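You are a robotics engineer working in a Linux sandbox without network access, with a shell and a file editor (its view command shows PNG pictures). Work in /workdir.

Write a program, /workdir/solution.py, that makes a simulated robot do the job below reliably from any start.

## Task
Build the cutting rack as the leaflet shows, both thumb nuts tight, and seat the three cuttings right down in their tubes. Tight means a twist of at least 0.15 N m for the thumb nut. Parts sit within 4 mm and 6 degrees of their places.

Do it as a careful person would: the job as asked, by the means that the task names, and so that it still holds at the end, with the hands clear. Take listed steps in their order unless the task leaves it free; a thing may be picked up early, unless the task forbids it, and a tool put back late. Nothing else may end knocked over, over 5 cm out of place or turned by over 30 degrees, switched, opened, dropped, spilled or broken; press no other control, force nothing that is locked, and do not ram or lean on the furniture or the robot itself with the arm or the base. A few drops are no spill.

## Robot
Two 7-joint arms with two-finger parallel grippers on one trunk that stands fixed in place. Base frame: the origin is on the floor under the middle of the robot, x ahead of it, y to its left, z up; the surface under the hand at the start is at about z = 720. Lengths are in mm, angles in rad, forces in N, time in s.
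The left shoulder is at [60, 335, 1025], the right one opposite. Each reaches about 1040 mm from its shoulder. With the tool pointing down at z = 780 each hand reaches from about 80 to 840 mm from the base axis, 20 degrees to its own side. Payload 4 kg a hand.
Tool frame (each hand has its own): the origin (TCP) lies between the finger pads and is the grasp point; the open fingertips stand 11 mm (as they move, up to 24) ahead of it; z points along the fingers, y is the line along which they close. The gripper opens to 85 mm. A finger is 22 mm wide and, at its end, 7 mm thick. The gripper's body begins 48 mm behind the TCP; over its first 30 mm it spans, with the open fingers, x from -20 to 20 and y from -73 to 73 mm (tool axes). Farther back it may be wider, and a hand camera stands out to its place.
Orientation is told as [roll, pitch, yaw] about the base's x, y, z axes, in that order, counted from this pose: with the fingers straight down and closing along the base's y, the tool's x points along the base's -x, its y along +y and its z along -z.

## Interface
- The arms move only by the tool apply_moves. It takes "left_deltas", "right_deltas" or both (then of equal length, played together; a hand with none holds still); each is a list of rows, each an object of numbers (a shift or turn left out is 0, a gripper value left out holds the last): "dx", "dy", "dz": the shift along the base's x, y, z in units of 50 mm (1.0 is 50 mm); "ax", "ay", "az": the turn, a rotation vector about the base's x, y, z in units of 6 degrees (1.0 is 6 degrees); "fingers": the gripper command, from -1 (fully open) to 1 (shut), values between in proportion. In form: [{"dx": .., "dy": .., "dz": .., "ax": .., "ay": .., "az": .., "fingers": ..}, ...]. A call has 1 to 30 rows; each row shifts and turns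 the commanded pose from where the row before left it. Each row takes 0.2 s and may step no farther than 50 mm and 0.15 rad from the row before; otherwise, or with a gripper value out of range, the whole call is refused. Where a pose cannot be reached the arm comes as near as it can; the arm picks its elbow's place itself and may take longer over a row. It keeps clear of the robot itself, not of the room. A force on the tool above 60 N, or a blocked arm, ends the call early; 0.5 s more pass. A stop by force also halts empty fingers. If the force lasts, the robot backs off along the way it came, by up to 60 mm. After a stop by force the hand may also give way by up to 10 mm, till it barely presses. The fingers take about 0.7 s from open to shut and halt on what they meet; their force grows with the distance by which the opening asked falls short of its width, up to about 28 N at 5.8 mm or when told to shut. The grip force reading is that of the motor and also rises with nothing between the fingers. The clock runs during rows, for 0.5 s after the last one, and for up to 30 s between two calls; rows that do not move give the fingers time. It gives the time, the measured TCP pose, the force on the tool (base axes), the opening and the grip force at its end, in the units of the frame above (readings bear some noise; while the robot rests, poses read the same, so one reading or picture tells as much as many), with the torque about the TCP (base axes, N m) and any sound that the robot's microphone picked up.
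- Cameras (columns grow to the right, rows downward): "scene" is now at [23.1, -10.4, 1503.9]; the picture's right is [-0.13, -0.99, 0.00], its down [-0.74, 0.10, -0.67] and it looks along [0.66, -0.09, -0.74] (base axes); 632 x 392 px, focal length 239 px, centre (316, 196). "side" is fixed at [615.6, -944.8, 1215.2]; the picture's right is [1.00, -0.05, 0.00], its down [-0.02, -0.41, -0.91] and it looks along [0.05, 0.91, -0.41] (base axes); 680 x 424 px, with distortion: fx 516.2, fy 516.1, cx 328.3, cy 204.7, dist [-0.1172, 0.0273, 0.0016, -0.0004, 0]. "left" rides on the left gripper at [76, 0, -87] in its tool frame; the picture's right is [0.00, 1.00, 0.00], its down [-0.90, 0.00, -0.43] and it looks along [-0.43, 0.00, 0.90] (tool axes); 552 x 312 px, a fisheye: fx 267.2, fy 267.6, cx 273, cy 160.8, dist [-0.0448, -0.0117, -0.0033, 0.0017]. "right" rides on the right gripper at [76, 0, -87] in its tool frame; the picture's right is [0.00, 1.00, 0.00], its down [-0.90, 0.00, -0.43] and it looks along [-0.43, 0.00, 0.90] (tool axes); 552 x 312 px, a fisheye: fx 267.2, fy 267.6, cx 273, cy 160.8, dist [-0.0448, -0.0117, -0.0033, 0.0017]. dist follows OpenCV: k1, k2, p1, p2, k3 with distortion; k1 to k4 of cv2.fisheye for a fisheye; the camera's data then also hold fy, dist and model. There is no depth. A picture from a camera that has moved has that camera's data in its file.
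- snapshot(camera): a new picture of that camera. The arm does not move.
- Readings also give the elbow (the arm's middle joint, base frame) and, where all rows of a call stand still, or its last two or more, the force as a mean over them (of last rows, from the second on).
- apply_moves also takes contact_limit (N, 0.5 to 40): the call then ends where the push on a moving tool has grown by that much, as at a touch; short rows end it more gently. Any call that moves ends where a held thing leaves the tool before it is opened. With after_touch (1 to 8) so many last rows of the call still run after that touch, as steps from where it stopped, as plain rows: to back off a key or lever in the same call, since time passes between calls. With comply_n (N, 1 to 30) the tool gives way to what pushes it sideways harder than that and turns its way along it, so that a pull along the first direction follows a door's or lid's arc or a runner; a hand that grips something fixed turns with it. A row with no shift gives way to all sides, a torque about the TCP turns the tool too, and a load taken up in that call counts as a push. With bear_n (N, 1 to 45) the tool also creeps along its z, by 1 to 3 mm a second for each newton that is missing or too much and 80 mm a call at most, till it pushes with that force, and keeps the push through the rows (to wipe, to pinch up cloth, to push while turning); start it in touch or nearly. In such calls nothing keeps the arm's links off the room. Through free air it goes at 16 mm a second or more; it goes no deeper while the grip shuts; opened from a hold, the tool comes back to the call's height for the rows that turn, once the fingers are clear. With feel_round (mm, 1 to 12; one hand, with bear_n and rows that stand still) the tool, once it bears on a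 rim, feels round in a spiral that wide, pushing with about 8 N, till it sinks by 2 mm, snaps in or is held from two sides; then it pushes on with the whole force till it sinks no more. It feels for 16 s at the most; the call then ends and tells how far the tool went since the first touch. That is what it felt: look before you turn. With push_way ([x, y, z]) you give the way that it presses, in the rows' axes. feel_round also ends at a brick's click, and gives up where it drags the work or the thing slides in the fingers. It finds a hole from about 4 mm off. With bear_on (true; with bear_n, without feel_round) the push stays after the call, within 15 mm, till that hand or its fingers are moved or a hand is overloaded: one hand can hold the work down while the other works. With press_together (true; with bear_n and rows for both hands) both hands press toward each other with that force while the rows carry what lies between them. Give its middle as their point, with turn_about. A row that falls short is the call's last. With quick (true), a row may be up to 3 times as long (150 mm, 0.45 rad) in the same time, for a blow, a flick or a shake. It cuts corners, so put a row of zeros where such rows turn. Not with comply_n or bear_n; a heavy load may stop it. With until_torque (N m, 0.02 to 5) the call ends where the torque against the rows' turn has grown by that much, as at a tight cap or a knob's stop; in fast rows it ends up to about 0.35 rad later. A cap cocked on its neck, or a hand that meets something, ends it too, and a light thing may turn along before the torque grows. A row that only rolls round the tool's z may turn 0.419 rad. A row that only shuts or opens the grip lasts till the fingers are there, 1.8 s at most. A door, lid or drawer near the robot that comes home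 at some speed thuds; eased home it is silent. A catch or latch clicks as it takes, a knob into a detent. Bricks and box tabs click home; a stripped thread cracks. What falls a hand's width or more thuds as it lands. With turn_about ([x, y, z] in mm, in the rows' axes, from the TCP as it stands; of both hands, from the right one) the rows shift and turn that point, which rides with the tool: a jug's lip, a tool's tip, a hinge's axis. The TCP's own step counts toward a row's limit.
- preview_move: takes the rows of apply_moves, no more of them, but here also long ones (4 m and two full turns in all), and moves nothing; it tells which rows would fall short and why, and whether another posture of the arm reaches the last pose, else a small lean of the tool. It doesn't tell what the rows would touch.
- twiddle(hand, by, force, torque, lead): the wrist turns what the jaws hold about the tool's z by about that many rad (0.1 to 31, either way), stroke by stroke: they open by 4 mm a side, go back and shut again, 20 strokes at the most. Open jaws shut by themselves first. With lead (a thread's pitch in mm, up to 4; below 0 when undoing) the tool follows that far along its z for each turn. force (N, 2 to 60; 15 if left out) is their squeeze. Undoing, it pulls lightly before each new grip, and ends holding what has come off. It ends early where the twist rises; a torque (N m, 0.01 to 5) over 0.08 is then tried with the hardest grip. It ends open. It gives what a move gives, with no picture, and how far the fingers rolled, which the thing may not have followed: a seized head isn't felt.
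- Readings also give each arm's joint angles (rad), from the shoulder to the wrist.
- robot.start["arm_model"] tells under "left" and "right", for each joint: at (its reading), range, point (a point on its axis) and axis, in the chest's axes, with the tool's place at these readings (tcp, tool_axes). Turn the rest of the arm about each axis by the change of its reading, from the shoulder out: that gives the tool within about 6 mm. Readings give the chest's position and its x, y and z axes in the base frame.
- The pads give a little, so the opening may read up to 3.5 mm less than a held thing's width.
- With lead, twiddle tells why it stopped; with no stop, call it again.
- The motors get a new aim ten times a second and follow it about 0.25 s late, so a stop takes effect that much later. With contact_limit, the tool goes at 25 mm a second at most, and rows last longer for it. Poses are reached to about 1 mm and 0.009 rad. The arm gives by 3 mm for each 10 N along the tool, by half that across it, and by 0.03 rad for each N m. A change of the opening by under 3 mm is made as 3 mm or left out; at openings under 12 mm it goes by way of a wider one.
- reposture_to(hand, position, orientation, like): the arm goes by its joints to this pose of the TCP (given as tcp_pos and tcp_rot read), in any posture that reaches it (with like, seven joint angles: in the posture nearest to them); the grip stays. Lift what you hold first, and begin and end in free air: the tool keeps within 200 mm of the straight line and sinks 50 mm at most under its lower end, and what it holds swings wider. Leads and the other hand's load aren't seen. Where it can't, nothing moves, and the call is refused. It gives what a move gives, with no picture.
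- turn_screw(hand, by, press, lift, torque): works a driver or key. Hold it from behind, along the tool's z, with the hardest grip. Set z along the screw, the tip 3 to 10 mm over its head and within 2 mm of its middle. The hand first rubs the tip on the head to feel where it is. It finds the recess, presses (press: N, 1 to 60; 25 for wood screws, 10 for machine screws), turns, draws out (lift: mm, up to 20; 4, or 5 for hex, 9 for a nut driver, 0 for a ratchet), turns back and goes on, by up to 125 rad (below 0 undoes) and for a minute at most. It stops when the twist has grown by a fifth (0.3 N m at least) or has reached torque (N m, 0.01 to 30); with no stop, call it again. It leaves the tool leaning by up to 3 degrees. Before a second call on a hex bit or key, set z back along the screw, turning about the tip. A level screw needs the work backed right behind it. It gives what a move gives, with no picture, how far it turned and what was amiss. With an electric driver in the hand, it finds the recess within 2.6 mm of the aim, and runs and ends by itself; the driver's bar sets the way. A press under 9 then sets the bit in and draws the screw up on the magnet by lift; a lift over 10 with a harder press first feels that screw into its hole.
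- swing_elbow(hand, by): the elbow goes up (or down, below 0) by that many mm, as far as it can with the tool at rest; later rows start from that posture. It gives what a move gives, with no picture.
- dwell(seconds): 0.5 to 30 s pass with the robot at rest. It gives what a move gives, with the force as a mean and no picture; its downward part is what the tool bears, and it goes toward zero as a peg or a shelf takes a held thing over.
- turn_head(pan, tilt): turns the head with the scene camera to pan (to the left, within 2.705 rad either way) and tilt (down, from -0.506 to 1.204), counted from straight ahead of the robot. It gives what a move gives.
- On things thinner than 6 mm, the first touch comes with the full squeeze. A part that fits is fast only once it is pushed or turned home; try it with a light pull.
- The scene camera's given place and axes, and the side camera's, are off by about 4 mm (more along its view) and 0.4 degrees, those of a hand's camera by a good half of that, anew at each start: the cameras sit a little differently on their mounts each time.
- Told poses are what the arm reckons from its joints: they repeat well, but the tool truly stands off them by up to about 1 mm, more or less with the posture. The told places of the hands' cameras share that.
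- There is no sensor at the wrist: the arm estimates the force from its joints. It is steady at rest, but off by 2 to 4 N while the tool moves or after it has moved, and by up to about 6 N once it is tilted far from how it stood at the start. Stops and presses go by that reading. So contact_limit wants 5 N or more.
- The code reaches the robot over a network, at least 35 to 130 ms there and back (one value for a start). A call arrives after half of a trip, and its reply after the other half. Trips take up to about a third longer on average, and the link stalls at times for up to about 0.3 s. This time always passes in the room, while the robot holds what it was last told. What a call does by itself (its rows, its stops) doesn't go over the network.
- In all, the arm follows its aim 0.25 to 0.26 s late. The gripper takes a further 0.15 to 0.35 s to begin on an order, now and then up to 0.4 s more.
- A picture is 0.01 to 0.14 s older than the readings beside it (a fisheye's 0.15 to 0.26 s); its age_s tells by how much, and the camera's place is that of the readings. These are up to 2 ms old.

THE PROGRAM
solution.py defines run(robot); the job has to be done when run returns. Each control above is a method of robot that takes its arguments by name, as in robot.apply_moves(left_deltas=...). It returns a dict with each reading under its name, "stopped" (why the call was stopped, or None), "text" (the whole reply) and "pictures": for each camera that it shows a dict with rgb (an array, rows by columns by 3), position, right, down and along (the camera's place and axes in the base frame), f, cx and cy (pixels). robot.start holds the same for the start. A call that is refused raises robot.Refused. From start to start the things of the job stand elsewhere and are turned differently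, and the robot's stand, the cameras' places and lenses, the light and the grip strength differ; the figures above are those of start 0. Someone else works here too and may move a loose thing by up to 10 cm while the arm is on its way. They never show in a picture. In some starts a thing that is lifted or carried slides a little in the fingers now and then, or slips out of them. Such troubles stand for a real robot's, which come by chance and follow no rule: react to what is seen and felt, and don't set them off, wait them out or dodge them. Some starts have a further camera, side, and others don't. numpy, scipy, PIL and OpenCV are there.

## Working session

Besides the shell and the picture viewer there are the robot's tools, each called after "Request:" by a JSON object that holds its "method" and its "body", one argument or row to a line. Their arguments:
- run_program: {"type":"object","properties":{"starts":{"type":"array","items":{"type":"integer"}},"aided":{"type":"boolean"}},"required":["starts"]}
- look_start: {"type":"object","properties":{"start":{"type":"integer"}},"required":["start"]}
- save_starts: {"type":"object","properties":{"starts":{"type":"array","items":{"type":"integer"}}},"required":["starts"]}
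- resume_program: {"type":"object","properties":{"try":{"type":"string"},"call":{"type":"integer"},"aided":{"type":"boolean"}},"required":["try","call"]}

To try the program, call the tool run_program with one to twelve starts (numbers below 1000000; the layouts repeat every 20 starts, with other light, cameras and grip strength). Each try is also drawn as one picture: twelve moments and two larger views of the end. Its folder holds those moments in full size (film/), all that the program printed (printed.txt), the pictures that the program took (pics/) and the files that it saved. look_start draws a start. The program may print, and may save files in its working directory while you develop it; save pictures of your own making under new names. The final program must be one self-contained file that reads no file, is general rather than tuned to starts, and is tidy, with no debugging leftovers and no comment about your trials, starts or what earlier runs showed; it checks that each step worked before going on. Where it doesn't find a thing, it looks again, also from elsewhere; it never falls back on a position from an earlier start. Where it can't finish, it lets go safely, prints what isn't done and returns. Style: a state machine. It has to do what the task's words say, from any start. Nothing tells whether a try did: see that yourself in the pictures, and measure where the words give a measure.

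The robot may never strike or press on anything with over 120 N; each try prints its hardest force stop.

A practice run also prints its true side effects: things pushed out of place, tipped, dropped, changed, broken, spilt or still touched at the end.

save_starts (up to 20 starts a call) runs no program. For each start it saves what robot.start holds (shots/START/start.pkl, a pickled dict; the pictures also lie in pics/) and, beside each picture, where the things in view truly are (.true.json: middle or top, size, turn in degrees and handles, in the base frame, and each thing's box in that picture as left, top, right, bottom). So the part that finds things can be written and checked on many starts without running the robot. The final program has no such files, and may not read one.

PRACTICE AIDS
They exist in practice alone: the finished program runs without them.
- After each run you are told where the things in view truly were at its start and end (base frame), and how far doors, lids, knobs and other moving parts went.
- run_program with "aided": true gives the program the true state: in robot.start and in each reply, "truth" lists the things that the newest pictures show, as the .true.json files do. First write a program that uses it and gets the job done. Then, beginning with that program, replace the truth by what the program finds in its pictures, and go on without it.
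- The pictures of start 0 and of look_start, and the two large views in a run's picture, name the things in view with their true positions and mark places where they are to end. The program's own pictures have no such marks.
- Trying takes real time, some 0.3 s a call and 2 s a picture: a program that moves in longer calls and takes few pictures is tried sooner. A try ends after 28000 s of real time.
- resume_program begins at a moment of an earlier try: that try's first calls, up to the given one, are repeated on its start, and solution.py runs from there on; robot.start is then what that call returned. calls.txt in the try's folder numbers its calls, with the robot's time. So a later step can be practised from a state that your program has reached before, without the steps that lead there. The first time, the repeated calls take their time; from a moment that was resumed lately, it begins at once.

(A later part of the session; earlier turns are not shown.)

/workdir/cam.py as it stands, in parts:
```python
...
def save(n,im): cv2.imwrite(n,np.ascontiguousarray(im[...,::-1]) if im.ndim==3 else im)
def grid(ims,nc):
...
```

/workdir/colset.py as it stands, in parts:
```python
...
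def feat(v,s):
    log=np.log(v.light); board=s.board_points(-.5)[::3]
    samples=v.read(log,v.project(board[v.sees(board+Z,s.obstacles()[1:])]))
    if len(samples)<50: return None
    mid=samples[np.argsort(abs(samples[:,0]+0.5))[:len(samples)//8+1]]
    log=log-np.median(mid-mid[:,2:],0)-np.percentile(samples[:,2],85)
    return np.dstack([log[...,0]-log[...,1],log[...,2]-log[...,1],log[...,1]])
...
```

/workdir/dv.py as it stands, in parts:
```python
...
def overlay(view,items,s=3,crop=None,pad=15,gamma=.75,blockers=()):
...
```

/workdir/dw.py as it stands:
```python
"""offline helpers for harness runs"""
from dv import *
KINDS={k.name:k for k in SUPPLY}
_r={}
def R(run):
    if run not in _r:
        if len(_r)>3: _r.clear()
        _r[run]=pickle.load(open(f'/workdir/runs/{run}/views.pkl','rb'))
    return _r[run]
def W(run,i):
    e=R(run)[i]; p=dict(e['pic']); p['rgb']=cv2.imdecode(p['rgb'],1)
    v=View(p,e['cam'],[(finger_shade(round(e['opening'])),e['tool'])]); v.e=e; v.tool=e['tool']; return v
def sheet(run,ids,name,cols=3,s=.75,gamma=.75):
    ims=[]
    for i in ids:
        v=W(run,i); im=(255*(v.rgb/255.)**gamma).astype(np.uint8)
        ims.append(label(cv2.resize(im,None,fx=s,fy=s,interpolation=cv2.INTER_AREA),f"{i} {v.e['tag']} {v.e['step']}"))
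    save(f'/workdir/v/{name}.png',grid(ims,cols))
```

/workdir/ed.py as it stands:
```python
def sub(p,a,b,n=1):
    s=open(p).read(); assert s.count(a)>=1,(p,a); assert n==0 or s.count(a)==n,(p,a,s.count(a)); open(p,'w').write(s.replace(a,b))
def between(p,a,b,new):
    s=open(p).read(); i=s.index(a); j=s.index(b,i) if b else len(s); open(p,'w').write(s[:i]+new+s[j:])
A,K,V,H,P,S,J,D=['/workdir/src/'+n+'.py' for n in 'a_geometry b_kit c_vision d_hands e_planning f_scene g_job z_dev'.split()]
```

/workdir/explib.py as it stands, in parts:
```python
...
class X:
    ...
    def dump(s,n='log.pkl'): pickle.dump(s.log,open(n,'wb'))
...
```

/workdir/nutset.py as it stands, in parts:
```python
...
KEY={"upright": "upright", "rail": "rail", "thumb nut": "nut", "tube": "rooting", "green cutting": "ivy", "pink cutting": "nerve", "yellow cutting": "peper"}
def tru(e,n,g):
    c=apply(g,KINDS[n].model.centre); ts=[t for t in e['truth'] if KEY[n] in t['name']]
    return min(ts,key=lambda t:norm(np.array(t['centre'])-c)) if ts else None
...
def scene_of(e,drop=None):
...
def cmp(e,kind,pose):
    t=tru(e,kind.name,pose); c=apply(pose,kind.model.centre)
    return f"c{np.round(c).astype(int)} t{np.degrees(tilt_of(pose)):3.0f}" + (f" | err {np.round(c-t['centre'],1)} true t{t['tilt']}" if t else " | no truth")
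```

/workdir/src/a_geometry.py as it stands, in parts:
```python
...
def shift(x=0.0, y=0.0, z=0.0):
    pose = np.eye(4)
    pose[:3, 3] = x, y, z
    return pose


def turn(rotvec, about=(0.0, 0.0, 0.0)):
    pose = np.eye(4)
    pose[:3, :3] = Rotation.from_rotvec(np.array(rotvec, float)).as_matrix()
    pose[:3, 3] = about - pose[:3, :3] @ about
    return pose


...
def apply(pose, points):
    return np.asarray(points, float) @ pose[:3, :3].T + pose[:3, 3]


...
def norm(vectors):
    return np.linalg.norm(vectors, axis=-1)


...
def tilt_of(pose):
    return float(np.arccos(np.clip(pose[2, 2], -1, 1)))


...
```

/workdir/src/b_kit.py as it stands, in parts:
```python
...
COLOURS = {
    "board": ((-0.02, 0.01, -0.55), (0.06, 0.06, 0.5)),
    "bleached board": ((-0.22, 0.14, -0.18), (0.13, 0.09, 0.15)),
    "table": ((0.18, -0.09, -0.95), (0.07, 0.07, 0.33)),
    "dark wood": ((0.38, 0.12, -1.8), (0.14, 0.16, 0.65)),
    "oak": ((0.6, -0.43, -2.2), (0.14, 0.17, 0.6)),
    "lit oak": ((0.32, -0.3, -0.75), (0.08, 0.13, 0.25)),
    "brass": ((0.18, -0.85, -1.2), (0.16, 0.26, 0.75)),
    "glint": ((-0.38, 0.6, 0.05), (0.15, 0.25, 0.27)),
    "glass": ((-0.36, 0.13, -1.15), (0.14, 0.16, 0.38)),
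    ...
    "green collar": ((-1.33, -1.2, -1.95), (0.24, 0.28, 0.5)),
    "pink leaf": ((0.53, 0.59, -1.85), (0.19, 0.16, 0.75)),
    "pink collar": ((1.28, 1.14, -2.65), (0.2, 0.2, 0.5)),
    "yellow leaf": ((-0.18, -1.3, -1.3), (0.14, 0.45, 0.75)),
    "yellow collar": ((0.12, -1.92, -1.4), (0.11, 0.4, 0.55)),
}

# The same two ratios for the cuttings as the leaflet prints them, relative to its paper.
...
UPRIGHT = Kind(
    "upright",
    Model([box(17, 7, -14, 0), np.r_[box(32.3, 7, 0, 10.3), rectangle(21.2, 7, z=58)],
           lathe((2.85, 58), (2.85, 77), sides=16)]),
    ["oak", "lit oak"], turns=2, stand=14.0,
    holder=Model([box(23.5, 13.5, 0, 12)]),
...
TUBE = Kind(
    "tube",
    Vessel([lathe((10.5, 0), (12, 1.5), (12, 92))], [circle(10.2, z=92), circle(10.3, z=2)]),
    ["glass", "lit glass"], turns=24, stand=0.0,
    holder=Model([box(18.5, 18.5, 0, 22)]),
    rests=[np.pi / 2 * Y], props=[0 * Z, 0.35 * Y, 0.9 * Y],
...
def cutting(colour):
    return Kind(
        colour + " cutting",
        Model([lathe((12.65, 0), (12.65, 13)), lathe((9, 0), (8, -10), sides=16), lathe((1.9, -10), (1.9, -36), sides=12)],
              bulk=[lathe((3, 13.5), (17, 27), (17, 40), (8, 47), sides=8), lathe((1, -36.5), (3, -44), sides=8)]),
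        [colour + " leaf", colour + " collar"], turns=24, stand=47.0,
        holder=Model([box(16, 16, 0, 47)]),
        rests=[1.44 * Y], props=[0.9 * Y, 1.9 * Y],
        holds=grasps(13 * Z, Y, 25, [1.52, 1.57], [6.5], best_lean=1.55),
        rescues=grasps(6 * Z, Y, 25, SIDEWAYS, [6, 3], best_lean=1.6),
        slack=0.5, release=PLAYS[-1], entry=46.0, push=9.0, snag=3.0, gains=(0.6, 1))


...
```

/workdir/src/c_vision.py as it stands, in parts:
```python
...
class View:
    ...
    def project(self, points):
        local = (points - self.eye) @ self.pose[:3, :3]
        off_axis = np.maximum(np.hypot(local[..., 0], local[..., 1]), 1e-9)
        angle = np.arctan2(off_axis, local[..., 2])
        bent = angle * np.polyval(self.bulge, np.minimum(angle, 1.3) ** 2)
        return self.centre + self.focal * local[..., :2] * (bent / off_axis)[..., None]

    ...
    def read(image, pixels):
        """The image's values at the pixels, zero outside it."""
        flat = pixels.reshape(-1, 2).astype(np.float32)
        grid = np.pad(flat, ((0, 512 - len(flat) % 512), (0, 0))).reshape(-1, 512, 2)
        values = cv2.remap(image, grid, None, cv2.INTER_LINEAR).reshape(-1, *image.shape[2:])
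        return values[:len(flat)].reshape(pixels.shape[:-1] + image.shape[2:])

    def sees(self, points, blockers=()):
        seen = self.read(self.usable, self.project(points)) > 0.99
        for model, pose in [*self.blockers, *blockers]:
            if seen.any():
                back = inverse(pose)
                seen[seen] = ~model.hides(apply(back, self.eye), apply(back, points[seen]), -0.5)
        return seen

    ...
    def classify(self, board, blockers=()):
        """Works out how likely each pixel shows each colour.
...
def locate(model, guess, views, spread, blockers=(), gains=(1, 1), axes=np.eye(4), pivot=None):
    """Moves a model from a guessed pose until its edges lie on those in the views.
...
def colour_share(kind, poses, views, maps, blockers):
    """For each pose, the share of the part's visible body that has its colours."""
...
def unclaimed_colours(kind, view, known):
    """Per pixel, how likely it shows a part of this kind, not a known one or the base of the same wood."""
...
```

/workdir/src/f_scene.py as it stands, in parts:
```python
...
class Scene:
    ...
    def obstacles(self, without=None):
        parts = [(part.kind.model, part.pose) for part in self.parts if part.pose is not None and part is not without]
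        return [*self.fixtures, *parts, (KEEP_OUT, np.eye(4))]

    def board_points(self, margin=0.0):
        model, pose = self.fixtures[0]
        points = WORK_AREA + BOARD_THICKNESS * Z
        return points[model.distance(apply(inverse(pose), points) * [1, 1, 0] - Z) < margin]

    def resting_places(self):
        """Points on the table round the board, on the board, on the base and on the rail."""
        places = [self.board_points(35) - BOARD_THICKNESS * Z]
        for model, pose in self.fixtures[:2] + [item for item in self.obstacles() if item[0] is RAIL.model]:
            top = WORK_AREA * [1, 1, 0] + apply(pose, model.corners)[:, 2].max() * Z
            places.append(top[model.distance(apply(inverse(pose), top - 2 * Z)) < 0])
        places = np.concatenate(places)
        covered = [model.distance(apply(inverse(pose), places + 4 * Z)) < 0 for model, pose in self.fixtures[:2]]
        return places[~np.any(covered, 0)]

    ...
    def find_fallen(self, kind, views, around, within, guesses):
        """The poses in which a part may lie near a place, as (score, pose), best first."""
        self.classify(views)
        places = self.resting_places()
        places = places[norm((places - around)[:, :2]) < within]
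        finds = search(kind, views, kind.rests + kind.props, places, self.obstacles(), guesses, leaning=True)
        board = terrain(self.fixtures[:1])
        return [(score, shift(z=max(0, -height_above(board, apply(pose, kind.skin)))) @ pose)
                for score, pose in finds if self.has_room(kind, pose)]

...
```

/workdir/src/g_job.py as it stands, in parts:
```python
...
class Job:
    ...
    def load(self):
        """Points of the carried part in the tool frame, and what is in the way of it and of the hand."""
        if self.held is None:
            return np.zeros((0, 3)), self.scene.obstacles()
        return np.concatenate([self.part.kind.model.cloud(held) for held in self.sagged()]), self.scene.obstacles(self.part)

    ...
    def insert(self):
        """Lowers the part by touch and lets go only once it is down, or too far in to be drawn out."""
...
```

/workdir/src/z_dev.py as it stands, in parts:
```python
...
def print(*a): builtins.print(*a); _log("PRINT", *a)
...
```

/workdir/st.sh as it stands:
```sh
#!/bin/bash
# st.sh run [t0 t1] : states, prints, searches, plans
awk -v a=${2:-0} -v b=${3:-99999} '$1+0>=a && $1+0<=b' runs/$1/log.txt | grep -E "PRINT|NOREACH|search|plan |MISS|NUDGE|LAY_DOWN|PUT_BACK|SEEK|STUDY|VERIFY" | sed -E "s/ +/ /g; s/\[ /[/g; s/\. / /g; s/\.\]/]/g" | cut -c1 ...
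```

View /workdir/v/a.png

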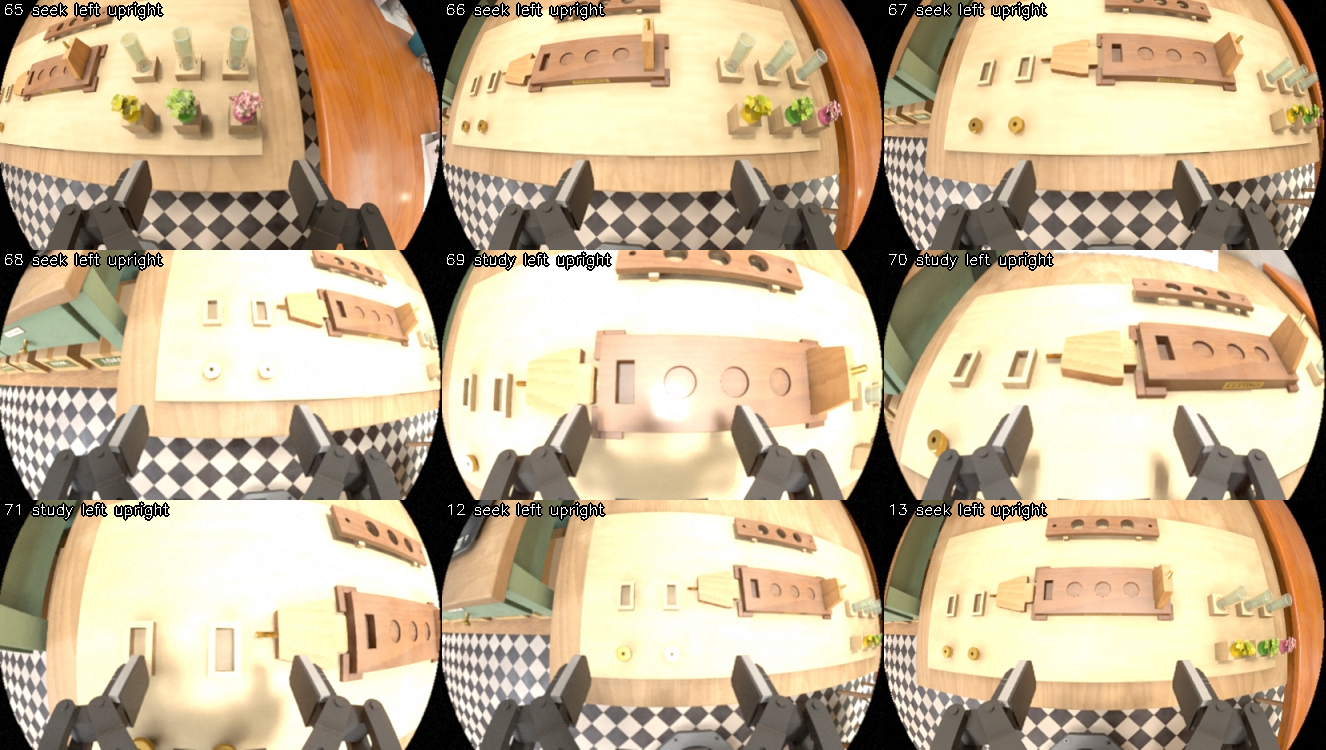

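```bash
cd /workdir && for r in 139 137 134; do echo == $r; W=250 ./st.sh 044_start$r | grep -E "search (pink|green)|PRINT (pink|green)" | sed -n 3,22p | sed -E 's/ err \[[^]]*\]//' | cut -c1-190; done
```

```text
== 139
 602.8 PRINT pink cutting: dropped by the harness
 633.4 search pink cutting 3 31.7s 0.34 [642 -311 745] t86; 0.09 [720 -187 766] t83; 0.02 [717 -74 842] t0; 0.00 [612 -435 781] t0 TRUE [642.0, -307.0, 745.0] yaw -172.0 tilt 87
 670.9 search pink cutting 3 32.3s 0.29 [642 -311 744] t86; 0.14 [631 -321 763] t52 TRUE [642.0, -307.0, 745.0] yaw -172.0 tilt 87
 670.9 PRINT pink cutting: a closer look does not show the part
 706.3 search pink cutting 3 16.3s 0.36 [644 -298 760] t109; 0.04 [718 -74 841] t0; 0.01 [611 -435 781] t0 TRUE [642.0, -307.0, 745.0] yaw -172.0 tilt 87
 746.1 search pink cutting 3 27.4s 0.29 [641 -311 745] t87; 0.12 [637 -318 764] t51 TRUE [642.0, -307.0, 745.0] yaw -172.0 tilt 87
 746.1 PRINT pink cutting: a closer look does not show the part
 783.5 search pink cutting 3 18.0s 0.33 [642 -312 745] t83; 0.19 [633 -322 765] t52; 0.14 [631 -288 764] t52; 0.01 [609 -429 780] t0 TRUE [642.0, -307.0, 745.0] yaw -172.0 tilt 87
 825.4 search pink cutting 3 25.8s 0.27 [642 -312 745] t85; 0.15 [630 -323 765] t53 TRUE [642.0, -307.0, 745.0] yaw -172.0 tilt 87
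 825.4 PRINT pink cutting: a closer look does not show the part
 857.6 search pink cutting 3 17.0s 0.35 [642 -311 745] t87; 0.12 [718 -187 764] t51; 0.11 [645 -296 764] t52; 0.05 [723 -198 747] t78 TRUE [642.0, -307.0, 745.0] yaw -172.0 tilt 87
 857.6 PRINT pink cutting: the part is not in sight
 894.0 search pink cutting 3 26.8s 0.36 [642 -317 758] t58; 0.04 [718 -74 841] t0; 0.01 [611 -435 781] t0 TRUE [642.0, -307.0, 745.0] yaw -172.0 tilt 87
 921.8 search pink cutting 3 26.0s 0.29 [642 -312 744] t85; 0.18 [640 -325 763] t50 TRUE [642.0, -307.0, 745.0] yaw -172.0 tilt 87
 921.8 PRINT pink cutting: a closer look does not show the part
 962.4 search pink cutting 3 17.5s 0.38 [642 -311 745] t87; 0.20 [633 -322 765] t52; 0.16 [625 -291 764] t52; 0.01 [609 -427 780] t0 TRUE [642.0, -307.0, 745.0] yaw -172.0 tilt 87
 995.2 search pink cutting 3 9.9s 0.27 [642 -312 744] t85; 0.17 [637 -319 766] t52; 0.00 [623 -300 764] t52 TRUE [642.0, -307.0, 745.0] yaw -172.0 tilt 87
 995.2 PRINT pink cutting: a closer look does not show the part
1024.8 search pink cutting 3 17.9s 0.34 [642 -311 745] t87; 0.11 [719 -187 764] t52; 0.05 [722 -198 747] t79; 0.02 [717 -74 843] t0 TRUE [642.0, -307.0, 745.0] yaw -172.0 tilt 87
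1024.8 PRINT pink cutting: the part is not in sight
== 137
 979.3 PRINT green cutting: dropped by the harness
1007.8 search green cutting 3 16.9s 0.28 [623 -264 745] t83; 0.19 [609 -210 763] t51; 0.00 [616 -358 781] t0; 0.00 [719 -29 842] t0 TRUE [621.0, -233.0, 775.0] yaw 159.0 tilt 171
1037.6 search green cutting 3 25.3s 0.17 [620 -236 765] t52; 0.16 [613 -231 743] t76 TRUE [621.0, -233.0, 775.0] yaw 159.0 tilt 171
1037.6 PRINT green cutting: a closer look does not show the part
1077.2 search green cutting 3 18.3s 0.29 [613 -233 763] t52; 0.26 [622 -234 743] t83; 0.00 [719 -31 842] t0; 0.00 [741 -20 828] t31 TRUE [621.0, -233.0, 775.0] yaw 159.0 tilt 171
1110.4 search green cutting 3 17.7s 0.22 [623 -249 746] t82 TRUE [621.0, -233.0, 775.0] yaw 159.0 tilt 171
1110.4 PRINT green cutting: a closer look does not show the part
1152.7 search green cutting 3 21.5s 0.26 [622 -235 764] t51; 0.00 [719 -28 841] t0; 0.00 [742 -21 827] t32; 0.00 [632 -357 786] t23 TRUE [621.0, -233.0, 775.0] yaw 159.0 tilt 171
1189.5 search green cutting 3 15.9s 0.19 [622 -252 744] t83 TRUE [621.0, -233.0, 775.0] yaw 159.0 tilt 171
1189.5 PRINT green cutting: a closer look does not show the part
1223.1 search green cutting 3 16.7s 0.29 [624 -264 745] t83; 0.21 [611 -210 763] t51; 0.00 [616 -358 781] t0; 0.00 [720 -29 842] t0 TRUE [621.0, -233.0, 775.0] yaw 159.0 tilt 171
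1253.0 search green cutting 3 15.6s 0.17 [613 -230 743] t83; 0.16 [618 -229 764] t51 TRUE [621.0, -233.0, 775.0] yaw 159.0 tilt 171
1253.0 PRINT green cutting: a closer look does not show the part
1291.0 search green cutting 3 18.7s 0.32 [612 -236 754] t63; 0.17 [606 -289 746] t82; 0.00 [719 -31 843] t0; 0.00 [742 -22 827] t30 TRUE [621.0, -233.0, 775.0] yaw 159.0 tilt 171
1322.7 search green cutting 3 7.3s 0.15 [608 -242 760] t109; 0.02 [610 -293 745] t82 TRUE [621.0, -233.0, 775.0] yaw 159.0 tilt 171
1322.7 PRINT green cutting: a closer look does not show the part
1355.9 search green cutting 3 18.8s 0.24 [622 -236 763] t51; 0.00 [719 -28 841] t0; 0.00 [743 -21 827] t32; 0.00 [632 -357 787] t24 TRUE [621.0, -233.0, 775.0] yaw 159.0 tilt 171
1355.9 PRINT green cutting: the part is not in sight
1390.6 search green cutting 3 15.4s 0.30 [626 -262 745] t78; 0.18 [610 -209 763] t52; 0.00 [616 -357 781] t0; 0.00 [719 -29 842] t0 TRUE [621.0, -233.0, 775.0] yaw 159.0 tilt 171
1415.8 search green cutting 3 14.7s 0.21 [620 -235 764] t52; 0.16 [616 -244 744] t82 TRUE [621.0, -233.0, 775.0] yaw 159.0 tilt 171
== 134
 470.4 PRINT green cutting: dropped by the harness
 500.2 search green cutting 3 18.1s 0.21 [670 -156 746] t79; 0.14 [665 -165 762] t51; 0.00 [616 -359 781] t0; 0.00 [719 -28 840] t0 TRUE [668.0, -143.0, 752.0] yaw -91.0 tilt 95
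 532.8 search green cutting 3 15.6s 0.31 [666 -144 753] t96; 0.08 [666 -168 762] t51 TRUE [668.0, -143.0, 752.0] yaw -91.0 tilt 95
 620.6 PRINT pink cutting: dropped by the harness
 650.6 search pink cutting 3 31.5s 0.24 [558 -126 732] t83; 0.19 [542 -128 751] t52; 0.02 [734 -57 833] t26; 0.02 [612 -436 781] t0 TRUE [525.0, -132.0, 733.0] yaw -75.0 tilt 87
 680.7 search pink cutting 3 14.4s 0.19 [551 -126 732] t83; 0.11 [544 -118 749] t52 TRUE [525.0, -132.0, 733.0] yaw -75.0 tilt 87
 680.7 PRINT pink cutting: a closer look does not show the part
 716.2 search pink cutting 3 12.0s 0.31 [560 -125 733] t83; 0.16 [564 -110 750] t52; 0.04 [720 -72 840] t0; 0.03 [611 -435 781] t0 TRUE [525.0, -132.0, 733.0] yaw -75.0 tilt 87
 744.4 search pink cutting 3 26.1s 0.20 [551 -125 733] t83; 0.10 [540 -117 750] t52 TRUE [525.0, -132.0, 733.0] yaw -75.0 tilt 87
 744.4 PRINT pink cutting: a closer look does not show the part
 784.2 search pink cutting 3 24.9s 0.22 [552 -127 731] t83; 0.13 [533 -121 750] t52; 0.04 [633 -427 788] t31; 0.00 [720 -74 839] t0 TRUE [525.0, -132.0, 733.0] yaw -75.0 tilt 87
 784.2 PRINT pink cutting: the part is not in sight
 824.7 search pink cutting 3 14.6s 0.24 [530 -138 733] t82; 0.03 [612 -436 781] t0; 0.02 [733 -57 833] t28 TRUE [525.0, -132.0, 733.0] yaw -75.0 tilt 87
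 851.1 search pink cutting 3 14.6s 0.19 [551 -125 732] t84; 0.12 [549 -137 751] t52 TRUE [525.0, -132.0, 733.0] yaw -75.0 tilt 87
 851.1 PRINT pink cutting: a closer look does not show the part
 888.9 search pink cutting 3 19.8s 0.46 [523 -131 732] t79; 0.05 [719 -74 841] t0; 0.02 [611 -434 781] t0 TRUE [525.0, -132.0, 733.0] yaw -75.0 tilt 87
 919.0 search pink cutting 3 24.5s 0.28 [531 -132 733] t82; 0.13 [538 -121 750] t51 TRUE [525.0, -132.0, 733.0] yaw -75.0 tilt 87
 919.0 PRINT pink cutting: a closer look does not show the part
 958.0 search pink cutting 3 23.7s 0.20 [552 -128 732] t83; 0.14 [533 -121 750] t52; 0.03 [617 -433 789] t62; 0.00 [720 -74 840] t0 TRUE [525.0, -132.0, 733.0] yaw -75.0 tilt 87
 958.0 PRINT pink cutting: the part is not in sight
```

```bash
cd /workdir && cat > /tmp/v2.py <<'E'
import sys,time; sys.path.insert(0,'/workdir')
from nutset import *
ims=[]
for run,t0,name in (('044_start139',670.9,'pink cutting'),('044_start137',1037.6,'green cutting'),('044_start134',919,'pink cutting'),('044_start134',532.8,'green cutting')):
    ids=[i for i,e in enumerate(R(run)) if e['t']<=t0+.1][-3:]
    vs=[W(run,i) for i in ids]; e=vs[0].e; s=scene_of(e); k=KINDS[name]
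    p=[p for p in s.parts if p.kind is k][0]; lead=p.pose; p.pose=None
    f=s.find_fallen(k,vs,apply(lead,k.model.centre),k.model.radius/2+20,[lead])
    pose=f[0][1]; maps=[unclaimed_colours(k,v,s.obstacles()) for v in vs]
    print(run,ids,f[0][0],colour_share(k,pose[None],vs,maps,s.obstacles()),cmp(vs[-1].e,k,pose))
    for v in vs:
        c=v.project(apply(pose,k.model.centre)).astype(int); x0,y0=np.clip(c-75,0,[402,162])
        ims.append(overlay(v,[(k.model,pose)],s=2,crop=(x0,y0,x0+150,y0+150),blockers=s.obstacles()))
    ims.append(cv2.resize(np.dstack([(maps[2][y0:y0+150,x0:x0+150]*255).astype(np.uint8)]*3),None,fx=2,fy=2))
save('/workdir/v/a.png',grid(ims,4))
E
python3 /tmp/v2.py
```

```text
044_start139 [60, 61, 62] 0.29319003459570836 [0.13] c[ 642 -311  748] t 86 | err [-0.3 -4.4  2.7] true t87
044_start137 [103, 104, 105] 0.16991776526204275 [0.19] c[ 620 -236  765] t 52 | err [ -0.7  -2.9 -10. ] true t171
044_start134 [87, 88, 89] 0.2797172450335532 [0.12] c[ 531 -132  741] t 82 | err [6.5 0.4 8.1] true t87
044_start134 [51, 52, 53] 0.3114304658972527 [0.18] c[ 666 -144  753] t 96 | err [-1.6 -1.3  1.4] true t95
```

View /workdir/v/a.png

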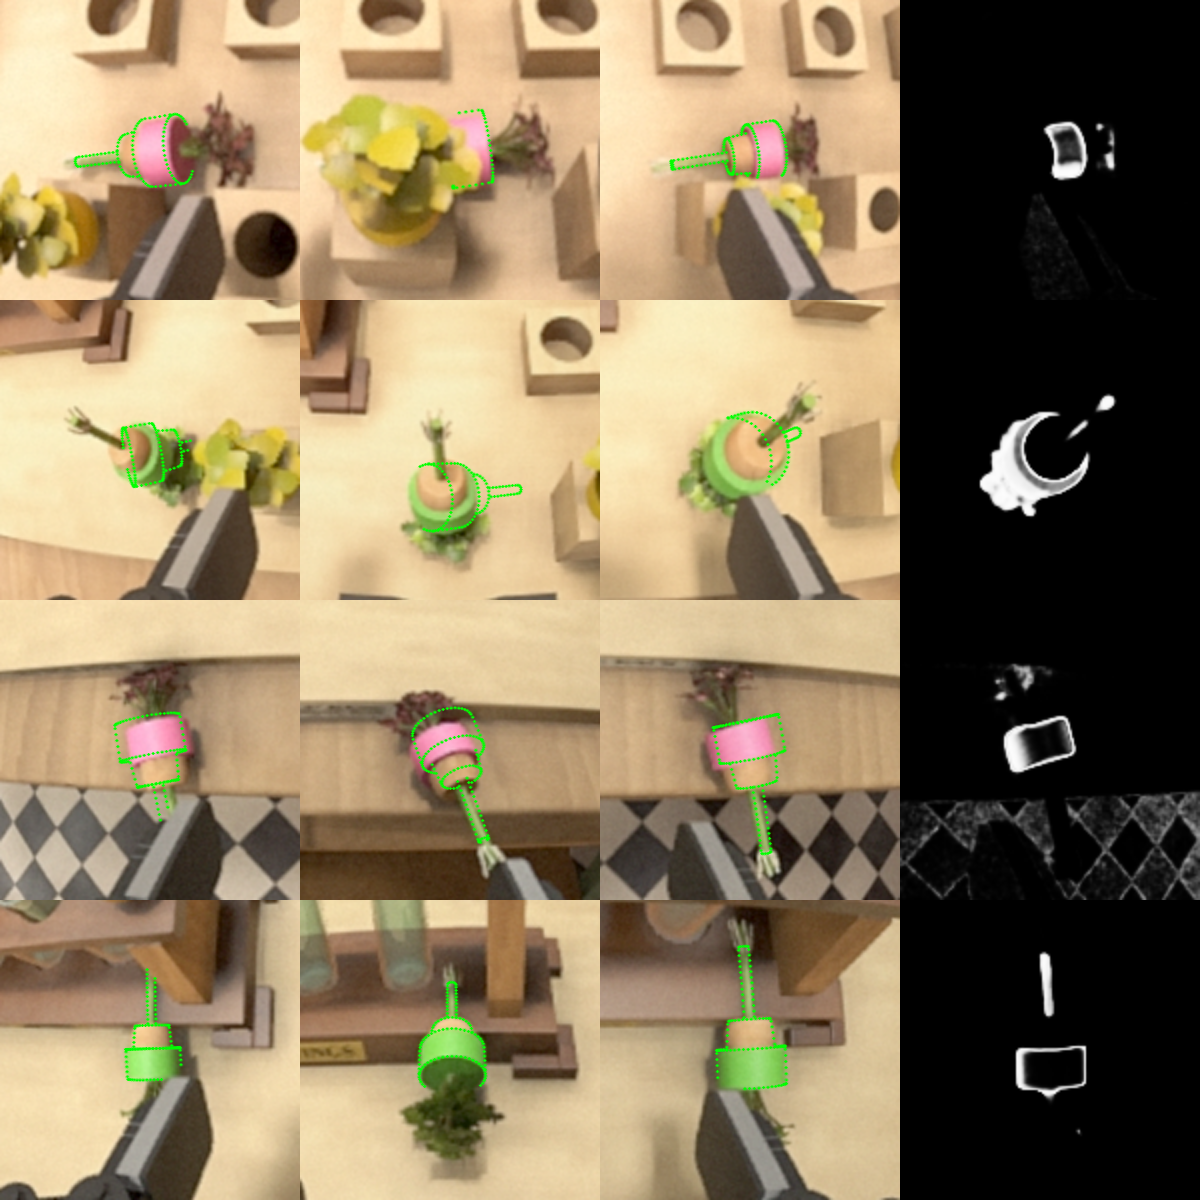

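```bash
cd /workdir && cat > /tmp/feat.py <<'E'
import sys,time; sys.path.insert(0,'/workdir')
from nutset import *
def feature(view,s):
    board=s.board_points(-0.5)[::3]; blockers=s.obstacles()[1:]
    log=np.log(view.light)
    samples = view.read(log, view.project(board[view.sees(board + Z, blockers)]))
    if len(samples) < 30: samples = log.reshape(-1, 3)
    mid = samples[np.argsort(np.abs(samples[:, 0] + 0.5))[:len(samples) // 8]]
    log = log - np.median(mid - mid[:, 2:], 0) - np.percentile(samples[:, 2], 85)
    return np.dstack([log[..., 0] - log[..., 1], log[..., 2] - log[..., 1], log[..., 1]]).astype(np.float32)
if __name__=='__main__':
    out=[]; cases=[]
    for d in sorted(glob.glob('/workdir/runs/0[34]*/views.pkl')):
        run=d.split('/')[-2]
        try: r=R(run)
        except Exception: continue
        for i,e in enumerate(r):
            if e['tag']=='approach' and i>3 and all(r[i-j]['tag']=='study' for j in(1,2,3)) and e['fits'] and e['truth']:
                n,g,pose,sup,_=max(e['fits'],key=lambda f:f[3]); k=KINDS[n]; t=tru(e,n,pose)
                if sup<(.35 if k is TUBE else .55) or not t or norm(apply(pose,k.model.centre)-t['centre'])>7: continue
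                cases.append((run,i,n,pose))
    for run,i,n,pose in cases:
        k=KINDS[n]
        for j in range(i-6,i):
            v=W(run,j)
            if v.e['tag'] not in('seek','study'): continue
            s=scene_of(v.e)
            for p in s.parts:
                if p.kind is k and p.pose is not None and norm(apply(p.pose,k.model.centre)-apply(pose,k.model.centre))<45 and tilt_of(p.pose)>.2: p.pose=None
            f=feature(v,s); P=apply(pose,k.inside); seen=v.sees(P,s.obstacles())
            out.append((run,j,v.e['tag'],n,k.inside[seen],v.read(f,v.project(P[seen])) if seen.any() else np.zeros((0,3))))
    pickle.dump((cases,out),open('/tmp/feat.pkl','wb'))
    from collections import Counter
    print(Counter(c[2] for c in cases))
E
time python3 /tmp/feat.py
cat > /tmp/feat2.py <<'E'
import sys; sys.path.insert(0,'/workdir')
from nutset import *
from scipy.cluster.vq import kmeans2
cases,out=pickle.load(open('/tmp/feat.pkl','rb'))
def prob(f,names):
    d={n:np.exp(-.5*(((f-m)/s)**2).sum(1))/np.prod(s) for n,(m,s) in COLOURS.items()}
    return sum(d[n] for n in names)/(sum(d.values())+.3), np.array(list(d))[np.argmax(list(d.values()),0)]
from collections import Counter
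for n,k in KINDS.items():
    o=[x for x in out if x[3]==n]
    if not o: continue
    f=np.concatenate([x[5] for x in o]); P=np.concatenate([x[4] for x in o])
    groups={'all':P[:,2]<1e9} if 'cutting' not in n else {'collar':(P[:,2]>0)&(P[:,2]<13),'leaves':P[:,2]>=13,'stem':P[:,2]<=0}
    for g,m in groups.items():
        if m.sum()<20: print(n,g,'few',m.sum()); continue
        p,w=prob(f[m],k.colours); print(n,g,m.sum(),f'mean p {p.mean():.2f}')
        bad=f[m][p<.3]
        if len(bad)<30 or g=='stem': continue
        c,l=kmeans2(bad.astype(float)*[1,1,.4],3,seed=0,minit='++')
        for j in range(3):
            if (l==j).sum()>5: print('     ',f'{(l==j).sum()/m.sum():.2f}',bad[l==j].mean(0),bad[l==j].std(0),Counter(w[p<.3][l==j].tolist()).most_common(2))
E
python3 /tmp/feat2.py
```

```text
Counter({'tube': 24, 'yellow cutting': 16, 'thumb nut': 15, 'rail': 13, 'upright': 12, 'green cutting': 7, 'pink cutting': 7})
upright all 2126 mean p 0.77
      0.14 [ 0.21 -0.1  -0.71] [0.06 0.05 0.27] [('table', 275), ('dark wood', 8)]
      0.01 [ 0.42 -1.01 -2.01] [0.16 0.16 0.35] [('brass', 23), ('oak', 1)]
      0.02 [ 0.1  -0.6  -0.93] [0.11 0.15 0.42] [('brass', 31), ('yellow leaf', 2)]
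rail all 1903 mean p 0.78
      0.01 [ 0.13  0.46 -3.52] [0.2  0.14 0.59] [('pink leaf', 23), ('dark wood', 3)]
      0.08 [-0.05  0.31 -0.63] [0.12 0.21 0.39] [('board', 64), ('glint', 40)]
      0.03 [ 0.21 -0.02 -1.61] [0.22 0.12 0.52] [('board', 21), ('table', 21)]
thumb nut all 2130 mean p 0.68
      0.09 [-0.22  0.16 -0.46] [0.11 0.13 0.35] [('bleached board', 114), ('glass', 42)]
      0.09 [-0.13 -0.3  -0.52] [0.15 0.17 0.42] [('yellow leaf', 90), ('board', 28)]
      0.04 [ 0.56 -0.92 -2.32] [0.1  0.49 0.57] [('oak', 52), ('brass', 26)]
tube all 4192 mean p 0.79
      0.12 [-0.09  0.01 -0.75] [0.07 0.08 0.28] [('board', 401), ('bleached board', 70)]
      0.01 [-0.44  0.38 -0.19] [0.09 0.17 0.15] [('glint', 33), ('bleached board', 20)]
      0.03 [ 0.18 -0.   -2.09] [0.17 0.2  0.47] [('dark wood', 75), ('board', 13)]
green cutting collar 346 mean p 0.54
      0.19 [-1.33 -1.07 -0.01] [0.09 0.16 0.16] [('green collar', 61), ('green leaf', 5)]
      0.04 [-0.11 -0.29 -0.95] [0.19 0.2  0.43] [('yellow leaf', 5), ('table', 3)]
      0.12 [-1.52 -1.54 -0.23] [0.06 0.12 0.23] [('green collar', 43)]
green cutting leaves 826 mean p 0.21
      0.27 [-0.3  -0.49 -2.73] [0.16 0.28 0.56] [('yellow leaf', 192), ('green leaf', 20)]
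      0.25 [-0.1  -0.13 -1.88] [0.1  0.16 0.47] [('yellow leaf', 75), ('board', 56)]
      0.23 [-0.1   0.03 -0.72] [0.09 0.08 0.32] [('board', 134), ('bleached board', 32)]
green cutting stem 105 mean p 0.07
pink cutting collar 345 mean p 0.57
      0.20 [ 0.42  1.16 -0.71] [0.1  0.05 0.14] [('pink leaf', 68)]
      0.04 [ 0.09 -0.15 -1.82] [0.27 0.23 0.77] [('dark wood', 6), ('table', 4)]
      0.16 [ 0.75  1.23 -0.96] [0.1  0.05 0.18] [('pink collar', 29), ('pink leaf', 25)]
pink cutting leaves 872 mean p 0.23
      0.32 [-0.01  0.1  -0.7 ] [0.08 0.09 0.33] [('board', 198), ('bleached board', 55)]
      0.28 [ 0.24  0.17 -1.88] [0.13 0.12 0.39] [('dark wood', 217), ('table', 14)]
      0.14 [ 0.08 -0.03 -2.85] [0.21 0.24 0.39] [('dark wood', 84), ('yellow leaf', 25)]
pink cutting stem 102 mean p 0.23
yellow cutting collar 449 mean p 0.76
      0.07 [-0.29 -0.37 -0.13] [0.25 0.22 0.38] [('green leaf', 7), ('bleached board', 5)]
      0.06 [ 0.07 -1.   -1.76] [0.19 0.21 0.71] [('brass', 23), ('green leaf', 2)]
yellow cutting leaves 1167 mean p 0.52
      0.21 [-0.04 -0.02 -0.97] [0.1  0.11 0.51] [('board', 167), ('table', 35)]
      0.14 [ 0.07 -0.5  -2.29] [0.09 0.28 0.53] [('brass', 133), ('dark wood', 19)]
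yellow cutting stem 49 mean p 0.17
real	0m46.270s
user	1m27.173s
sys	0m1.219s
```

```bash
cd /workdir && cat > /tmp/f3.py <<'E'
import sys; sys.path.insert(0,'/workdir'); sys.path.insert(0,'/tmp')
from feat import *
run='044_start136'
vs=[W(run,i) for i in (69,70,71)]; s=scene_of(vs[0].e); k=UPRIGHT
p=[p for p in s.parts if p.kind is k and tilt_of(p.pose)>1][0]; lead=p.pose; p.pose=None
best=(None,0)
for dy in(-12,0,12):
  for flip in (np.eye(4),turn(np.pi*X,31.5*Z)):
    pose,sup=locate(k.model,shift(0,dy,0)@lead@flip,vs,(5,5,1,.02,.02,.1),s.obstacles()); print(dy,round(sup,2),cmp(vs[-1].e,k,pose))
    if sup>best[1]: best=pose,sup
pose=best[0]
ims=[]
for j in (12,13,66,67,68,69,70,71):
    v=W(run,j); f=feature(v,s); P=apply(pose,k.inside); seen=v.sees(P,s.obstacles()); x=v.read(f,v.project(P[seen])); print(j,np.median(x,0),x.std(0),np.median(v.read(v.rgb,v.project(P[seen])),0), 'board',np.median(v.read(f,v.project(np.array([[650,60,732.],[660,90,732],[780,90,732]]))),0))
    s.classify([v])
    if j in(13,67,69,70): ims+=[v.rgb[...,:],np.dstack([v.colours['table'],v.colours['oak']+v.colours['lit oak'],v.colours['dark wood']]).__mul__(255).astype(np.uint8)]
save('/workdir/v/a.png',grid(ims,2))
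E
python3 /tmp/f3.py; cat cam.py | head -30
```

```text
-12 0.35 c[713  73 738] t 91 | err [ -2.8 -14.8  -0.6] true t90
-12 0.19 c[711  67 739] t 91 | err [ -5.3 -21.3   0.5] true t90
0 0.33 c[714  74 738] t 89 | err [ -2.4 -13.8  -0.8] true t90
0 0.72 c[716  89 738] t 90 | err [ 0.5  0.9 -0.6] true t90
12 0.33 c[714  74 738] t 89 | err [ -2.4 -13.6  -0.8] true t90
12 0.26 c[710  85 740] t 90 | err [-5.6 -3.1  1.2] true t90
12 [-0.1  -0.11 -0.61] [0.19 0.11 0.4 ] [254.5 245.  171. ] board [-0.17  0.57 -0.53]
13 [ 0.01 -0.2  -0.81] [0.19 0.11 0.65] [254.  205.5 127.5] board [-0.45  0.35 -0.34]
66 [ 0.19 -0.35 -0.83] [0.15 0.09 0.72] [254. 189. 109.] board [-0.44  0.17 -0.21]
67 [ 0.08 -0.21 -0.77] [0.16 0.12 0.55] [254.  198.  123.5] board [-0.46  0.24 -0.22]
68 [-0.04 -0.38 -0.48] [0.3  0.17 0.56] [255.  254.  171.5] board [-0.05  0.47 -0.48]
69 [-0.28 -0.18 -0.66] [0.22 0.23 0.43] [255. 253. 172.] board [-0.16  0.47 -0.91]
70 [-0.12 -0.23 -0.73] [0.27 0.2  0.54] [255.  232.5 149.5] board [-0.32  0.62 -0.54]
71 [-0.32  0.   -0.65] [0.2  0.24 0.4 ] [255. 254. 187.] board [-0.11  0.43 -3.02]
import numpy as np, cv2, json
def load(path):
    p=json.load(open(path.replace('.png','.json')))
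    p['rgb']=cv2.imread(path)[:,:,::-1].copy()
    return p
def project(p,P):
    P=np.asarray(P,float)
    d=P-np.asarray(p['position'])
    x=d@np.asarray(p['right']);y=d@np.asarray(p['down']);z=d@np.asarray(p['along'])
    f=p['f'];fy=p.get('fy',f);k=p.get('dist');m=p.get('model')
    if m=='fisheye':
        r=np.hypot(x,y);t=np.arctan2(r,z);t2=t*t
        td=t*(1+t2*(k[0]+t2*(k[1]+t2*(k[2]+t2*k[3]))));s=td/np.maximum(r,1e-9)
        u,v=x*s,y*s
    else:
        z=np.maximum(z,1e-6);u,v=x/z,y/z
        if k is not None:
            r2=u*u+v*v;g=1+r2*(k[0]+r2*(k[1]+r2*k[4]))
            u,v=u*g+2*k[2]*u*v+k[3]*(r2+2*u*u),v*g+k[2]*(r2+2*v*v)+2*k[3]*u*v
    return np.stack([p['cx']+f*u,p['cy']+fy*v],-1)
def plane(p,o,a,b,na,nb):
    A,B=np.meshgrid(np.arange(na),np.arange(nb))
    P=np.asarray(o,float)+A[...,None]*np.asarray(a,float)+B[...,None]*np.asarray(b,float)
    uv=project(p,P).astype(np.float32)
    return cv2.remap(p['rgb'],uv[...,0],uv[...,1],cv2.INTER_CUBIC)
def save(n,im): cv2.imwrite(n,np.ascontiguousarray(im[...,::-1]) if im.ndim==3 else im)
def grid(ims,nc):
    h=max(i.shape[0] for i in ims);w=max(i.shape[1] for i in ims)
    nr=(len(ims)+nc-1)//nc
    G=np.zeros((nr*h,nc*w,3),np.uint8)
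```

View /workdir/v/a.png

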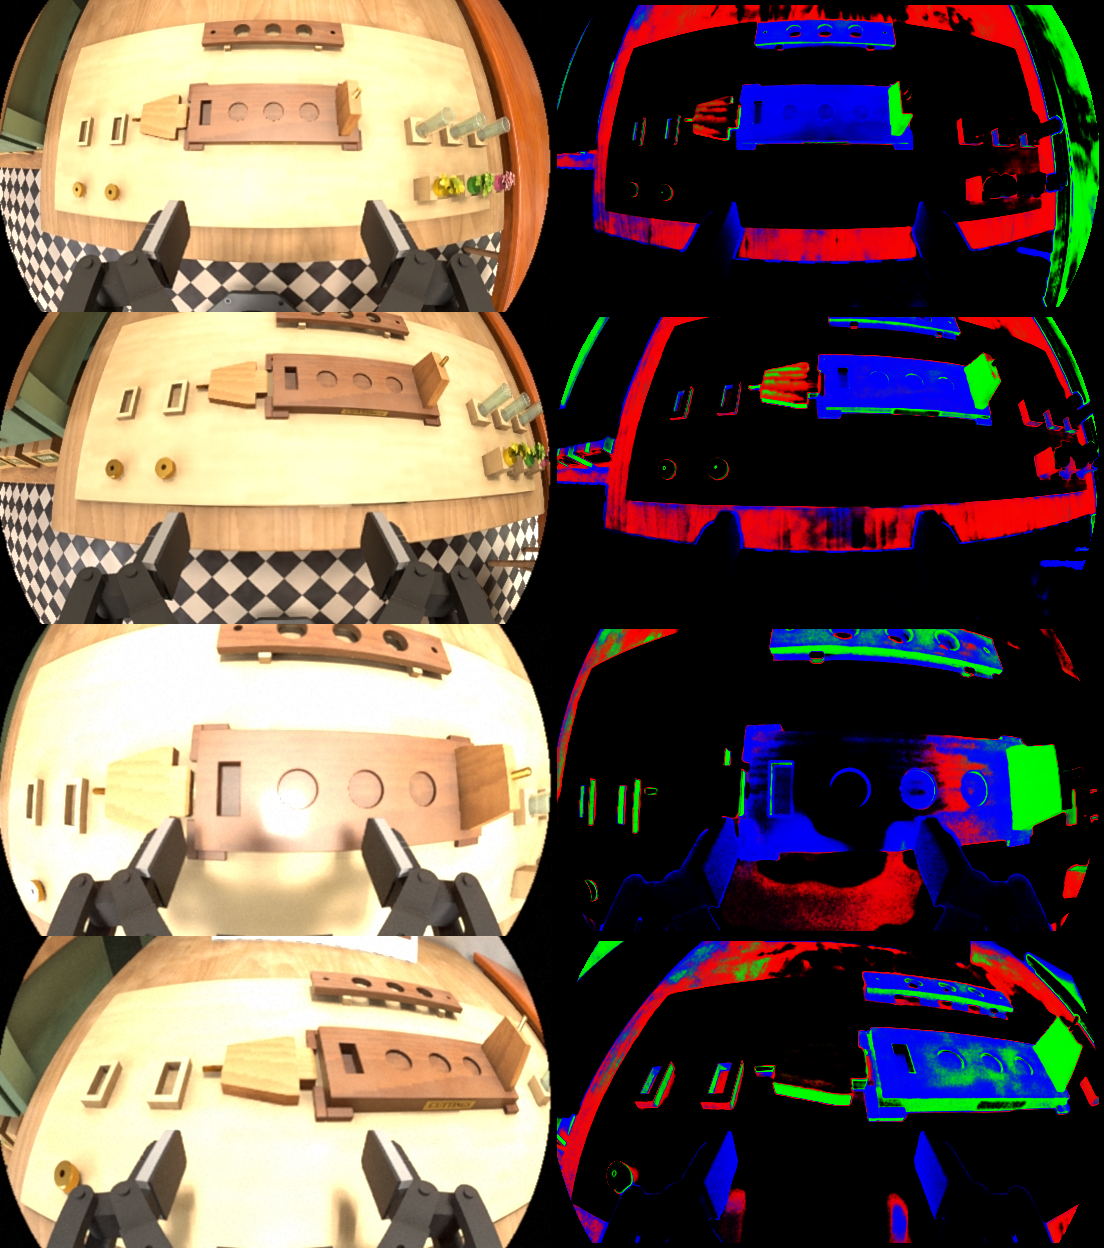

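```bash
cd /workdir && cp -r src old/src_044b && python3 - <<'E'
from ed import *
sub(K,'''    "lit oak": ((0.32, -0.3, -0.75), (0.08, 0.13, 0.25)),
''','''    "lit oak": ((0.32, -0.3, -0.75), (0.08, 0.13, 0.25)),
    "bleached oak": ((-0.05, -0.24, -0.62), (0.18, 0.09, 0.2)),
''')
sub(K,'''    "pink leaf"''','''    "lit green collar": ((-1.38, -1.25, -0.3), (0.16, 0.28, 0.45)),
    "pink leaf"''')
sub(K,'''    "yellow leaf"''','''    "lit pink collar": ((0.65, 1.19, -1.0), (0.27, 0.14, 0.4)),
    "yellow leaf"''')
sub(K,'''0.4, 0.55)),
''','''0.4, 0.55)),
    "lit yellow collar": ((-0.15, -1.9, -0.2), (0.2, 0.55, 0.3)),
''')
sub(K,'["oak", "lit oak"]','["oak", "lit oak", "bleached oak"]')
sub(K,'[colour + " leaf", colour + " collar"]','[name for name in COLOURS if colour in name]')
sub(K,'props=[0.9 * Y, 1.9 * Y]','props=[0.9 * Y, 1.9 * Y, np.pi * Y]')
sub(S,'self.board_points(35)','self.board_points(50)')
sub(S,'apply(pose, kind.skin)))) @ pose)','apply(pose, kind.model.points)))) @ pose)')
E
cat > /tmp/cases2.py <<'E'
import sys,re; sys.path.insert(0,'/workdir')
from nutset import *
out=[]
for d in sorted(glob.glob('/workdir/runs/04[0134]*/views.pkl')+glob.glob('/workdir/runs/03[789]*/views.pkl')):
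    run=d.split('/')[-2]; r=R(run); i=0; seen=[]
    while i<len(r):
        tag=r[i]['tag']
        if tag not in('seek','study'): i+=1; continue
        j=i
        while j<len(r) and r[j]['tag']==tag and j<i+(3 if tag=='study' else 4) and not (tag=='seek' and j==i+3 and abs(r[j]['tool'][2,3]-r[i]['tool'][2,3])>15): j+=1
        ids=list(range(i,j)); i=j; e=r[ids[0]]
        k=[k for n,k in KINDS.items() if n in e['step']][0]
        if tag=='study':
            lost=[n for n,(a,b) in enumerate(zip(e['parts'],r[ids[0]-1]['parts'])) if b[1] is None and a[0]==k.name and a[1] is not None]
        else: lost=[n for n,a in enumerate(e['parts']) if a[1] is None and a[0]==k.name]
        if len(lost)!=1: continue
        known=[apply(T,k.model.centre) for n,(nm,T) in enumerate(e['parts']) if nm==k.name and T is not None and n!=lost[0]]
        tr=[t for m in ids for t in (r[m]['truth'] or []) if KEY[k.name] in t['name'] and all(norm(c-t['centre'])>18 for c in known) and t['centre'][2]>715]
        if not tr: continue
        c=np.array(tr[-1]['centre'])
        if tag=='study' and norm(apply(e['parts'][lost[0]][1],k.model.centre)-c)>60: near=False
        else: near=True
        if sum(s[0]==tag and s[2]==near and norm(s[1]-c)<10 for s in seen)>=1: continue
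        seen.append((tag,c,near)); out.append((run,tag,k.name,ids,lost[0],c,tr[-1]['tilt'],near))
pickle.dump(out,open('/tmp/cases2.pkl','wb'))
from collections import Counter
print(Counter((c[2].split()[-1],c[1],c[7]) for c in out))
E
python3 /tmp/cases2.py
cat > /tmp/rr2.py <<'E'
import os; os.environ['OMP_NUM_THREADS']='1'; os.environ['OPENBLAS_NUM_THREADS']='1'
import sys,time; sys.path.insert(0,'/workdir')
from nutset import *
cv2.setNumThreads(1)
cs=[c for c in pickle.load(open('/tmp/cases2.pkl','rb')) if eval(sys.argv[2])]
for run,tag,name,ids,n,c,tilt,near in cs[int(sys.argv[1])::2]:
    vs=[W(run,i) for i in ids]; e=vs[0].e; s=scene_of(e); t=time.time(); k=KINDS[name]
    lead=s.parts[n].pose; s.parts[n].pose=None
    if tag=='study': f=s.find_fallen(k,vs,apply(lead,k.model.centre),k.model.radius/2+20,[lead])
    else: f=s.find_fallen(k,vs,np.array([720,-50,740.]),np.inf,[])
    err=[norm(apply(p,k.model.centre)-c) for a,p in f]
    lim=12 if tag=='study' else 35
    good=[a for (a,p),d in zip(f,err) if d<lim]; bad=[a for (a,p),d in zip(f,err) if d>=lim]
    print(run[:3]+run[9:],tag,ids[0],name[:6],'' if near else 'FALSELEAD',f'good {max(good,default=0):.2f} bad {max(bad,default=0):.2f}',c.astype(int),f't{tilt}', f'top err {err[0]:.0f} t{np.degrees(tilt_of(f[0][1])):.0f}' if f else '',f'{time.time()-t:.0f}s',flush=True)
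E
for i in 0 1; do nohup python3 /tmp/rr2.py $i "c[2]=='upright' or 'cutting' in c[2]" > /tmp/rr2_$i.txt 2>&1 & done
```

```text
Counter({('upright', 'seek', True): 33, ('cutting', 'seek', True): 32, ('cutting', 'study', True): 32, ('upright', 'study', True): 32, ('tube', 'seek', True): 23, ('tube', 'study', True): 23, ('nut', 'seek', True): 10, ('nut', 'study', True): 10, ('rail', 'seek', True): 10, ('rail', 'study', True): 10, ('tube', 'study', False): 1, ('upright', 'study', False): 1, ('cutting', 'study', False): 1})
```

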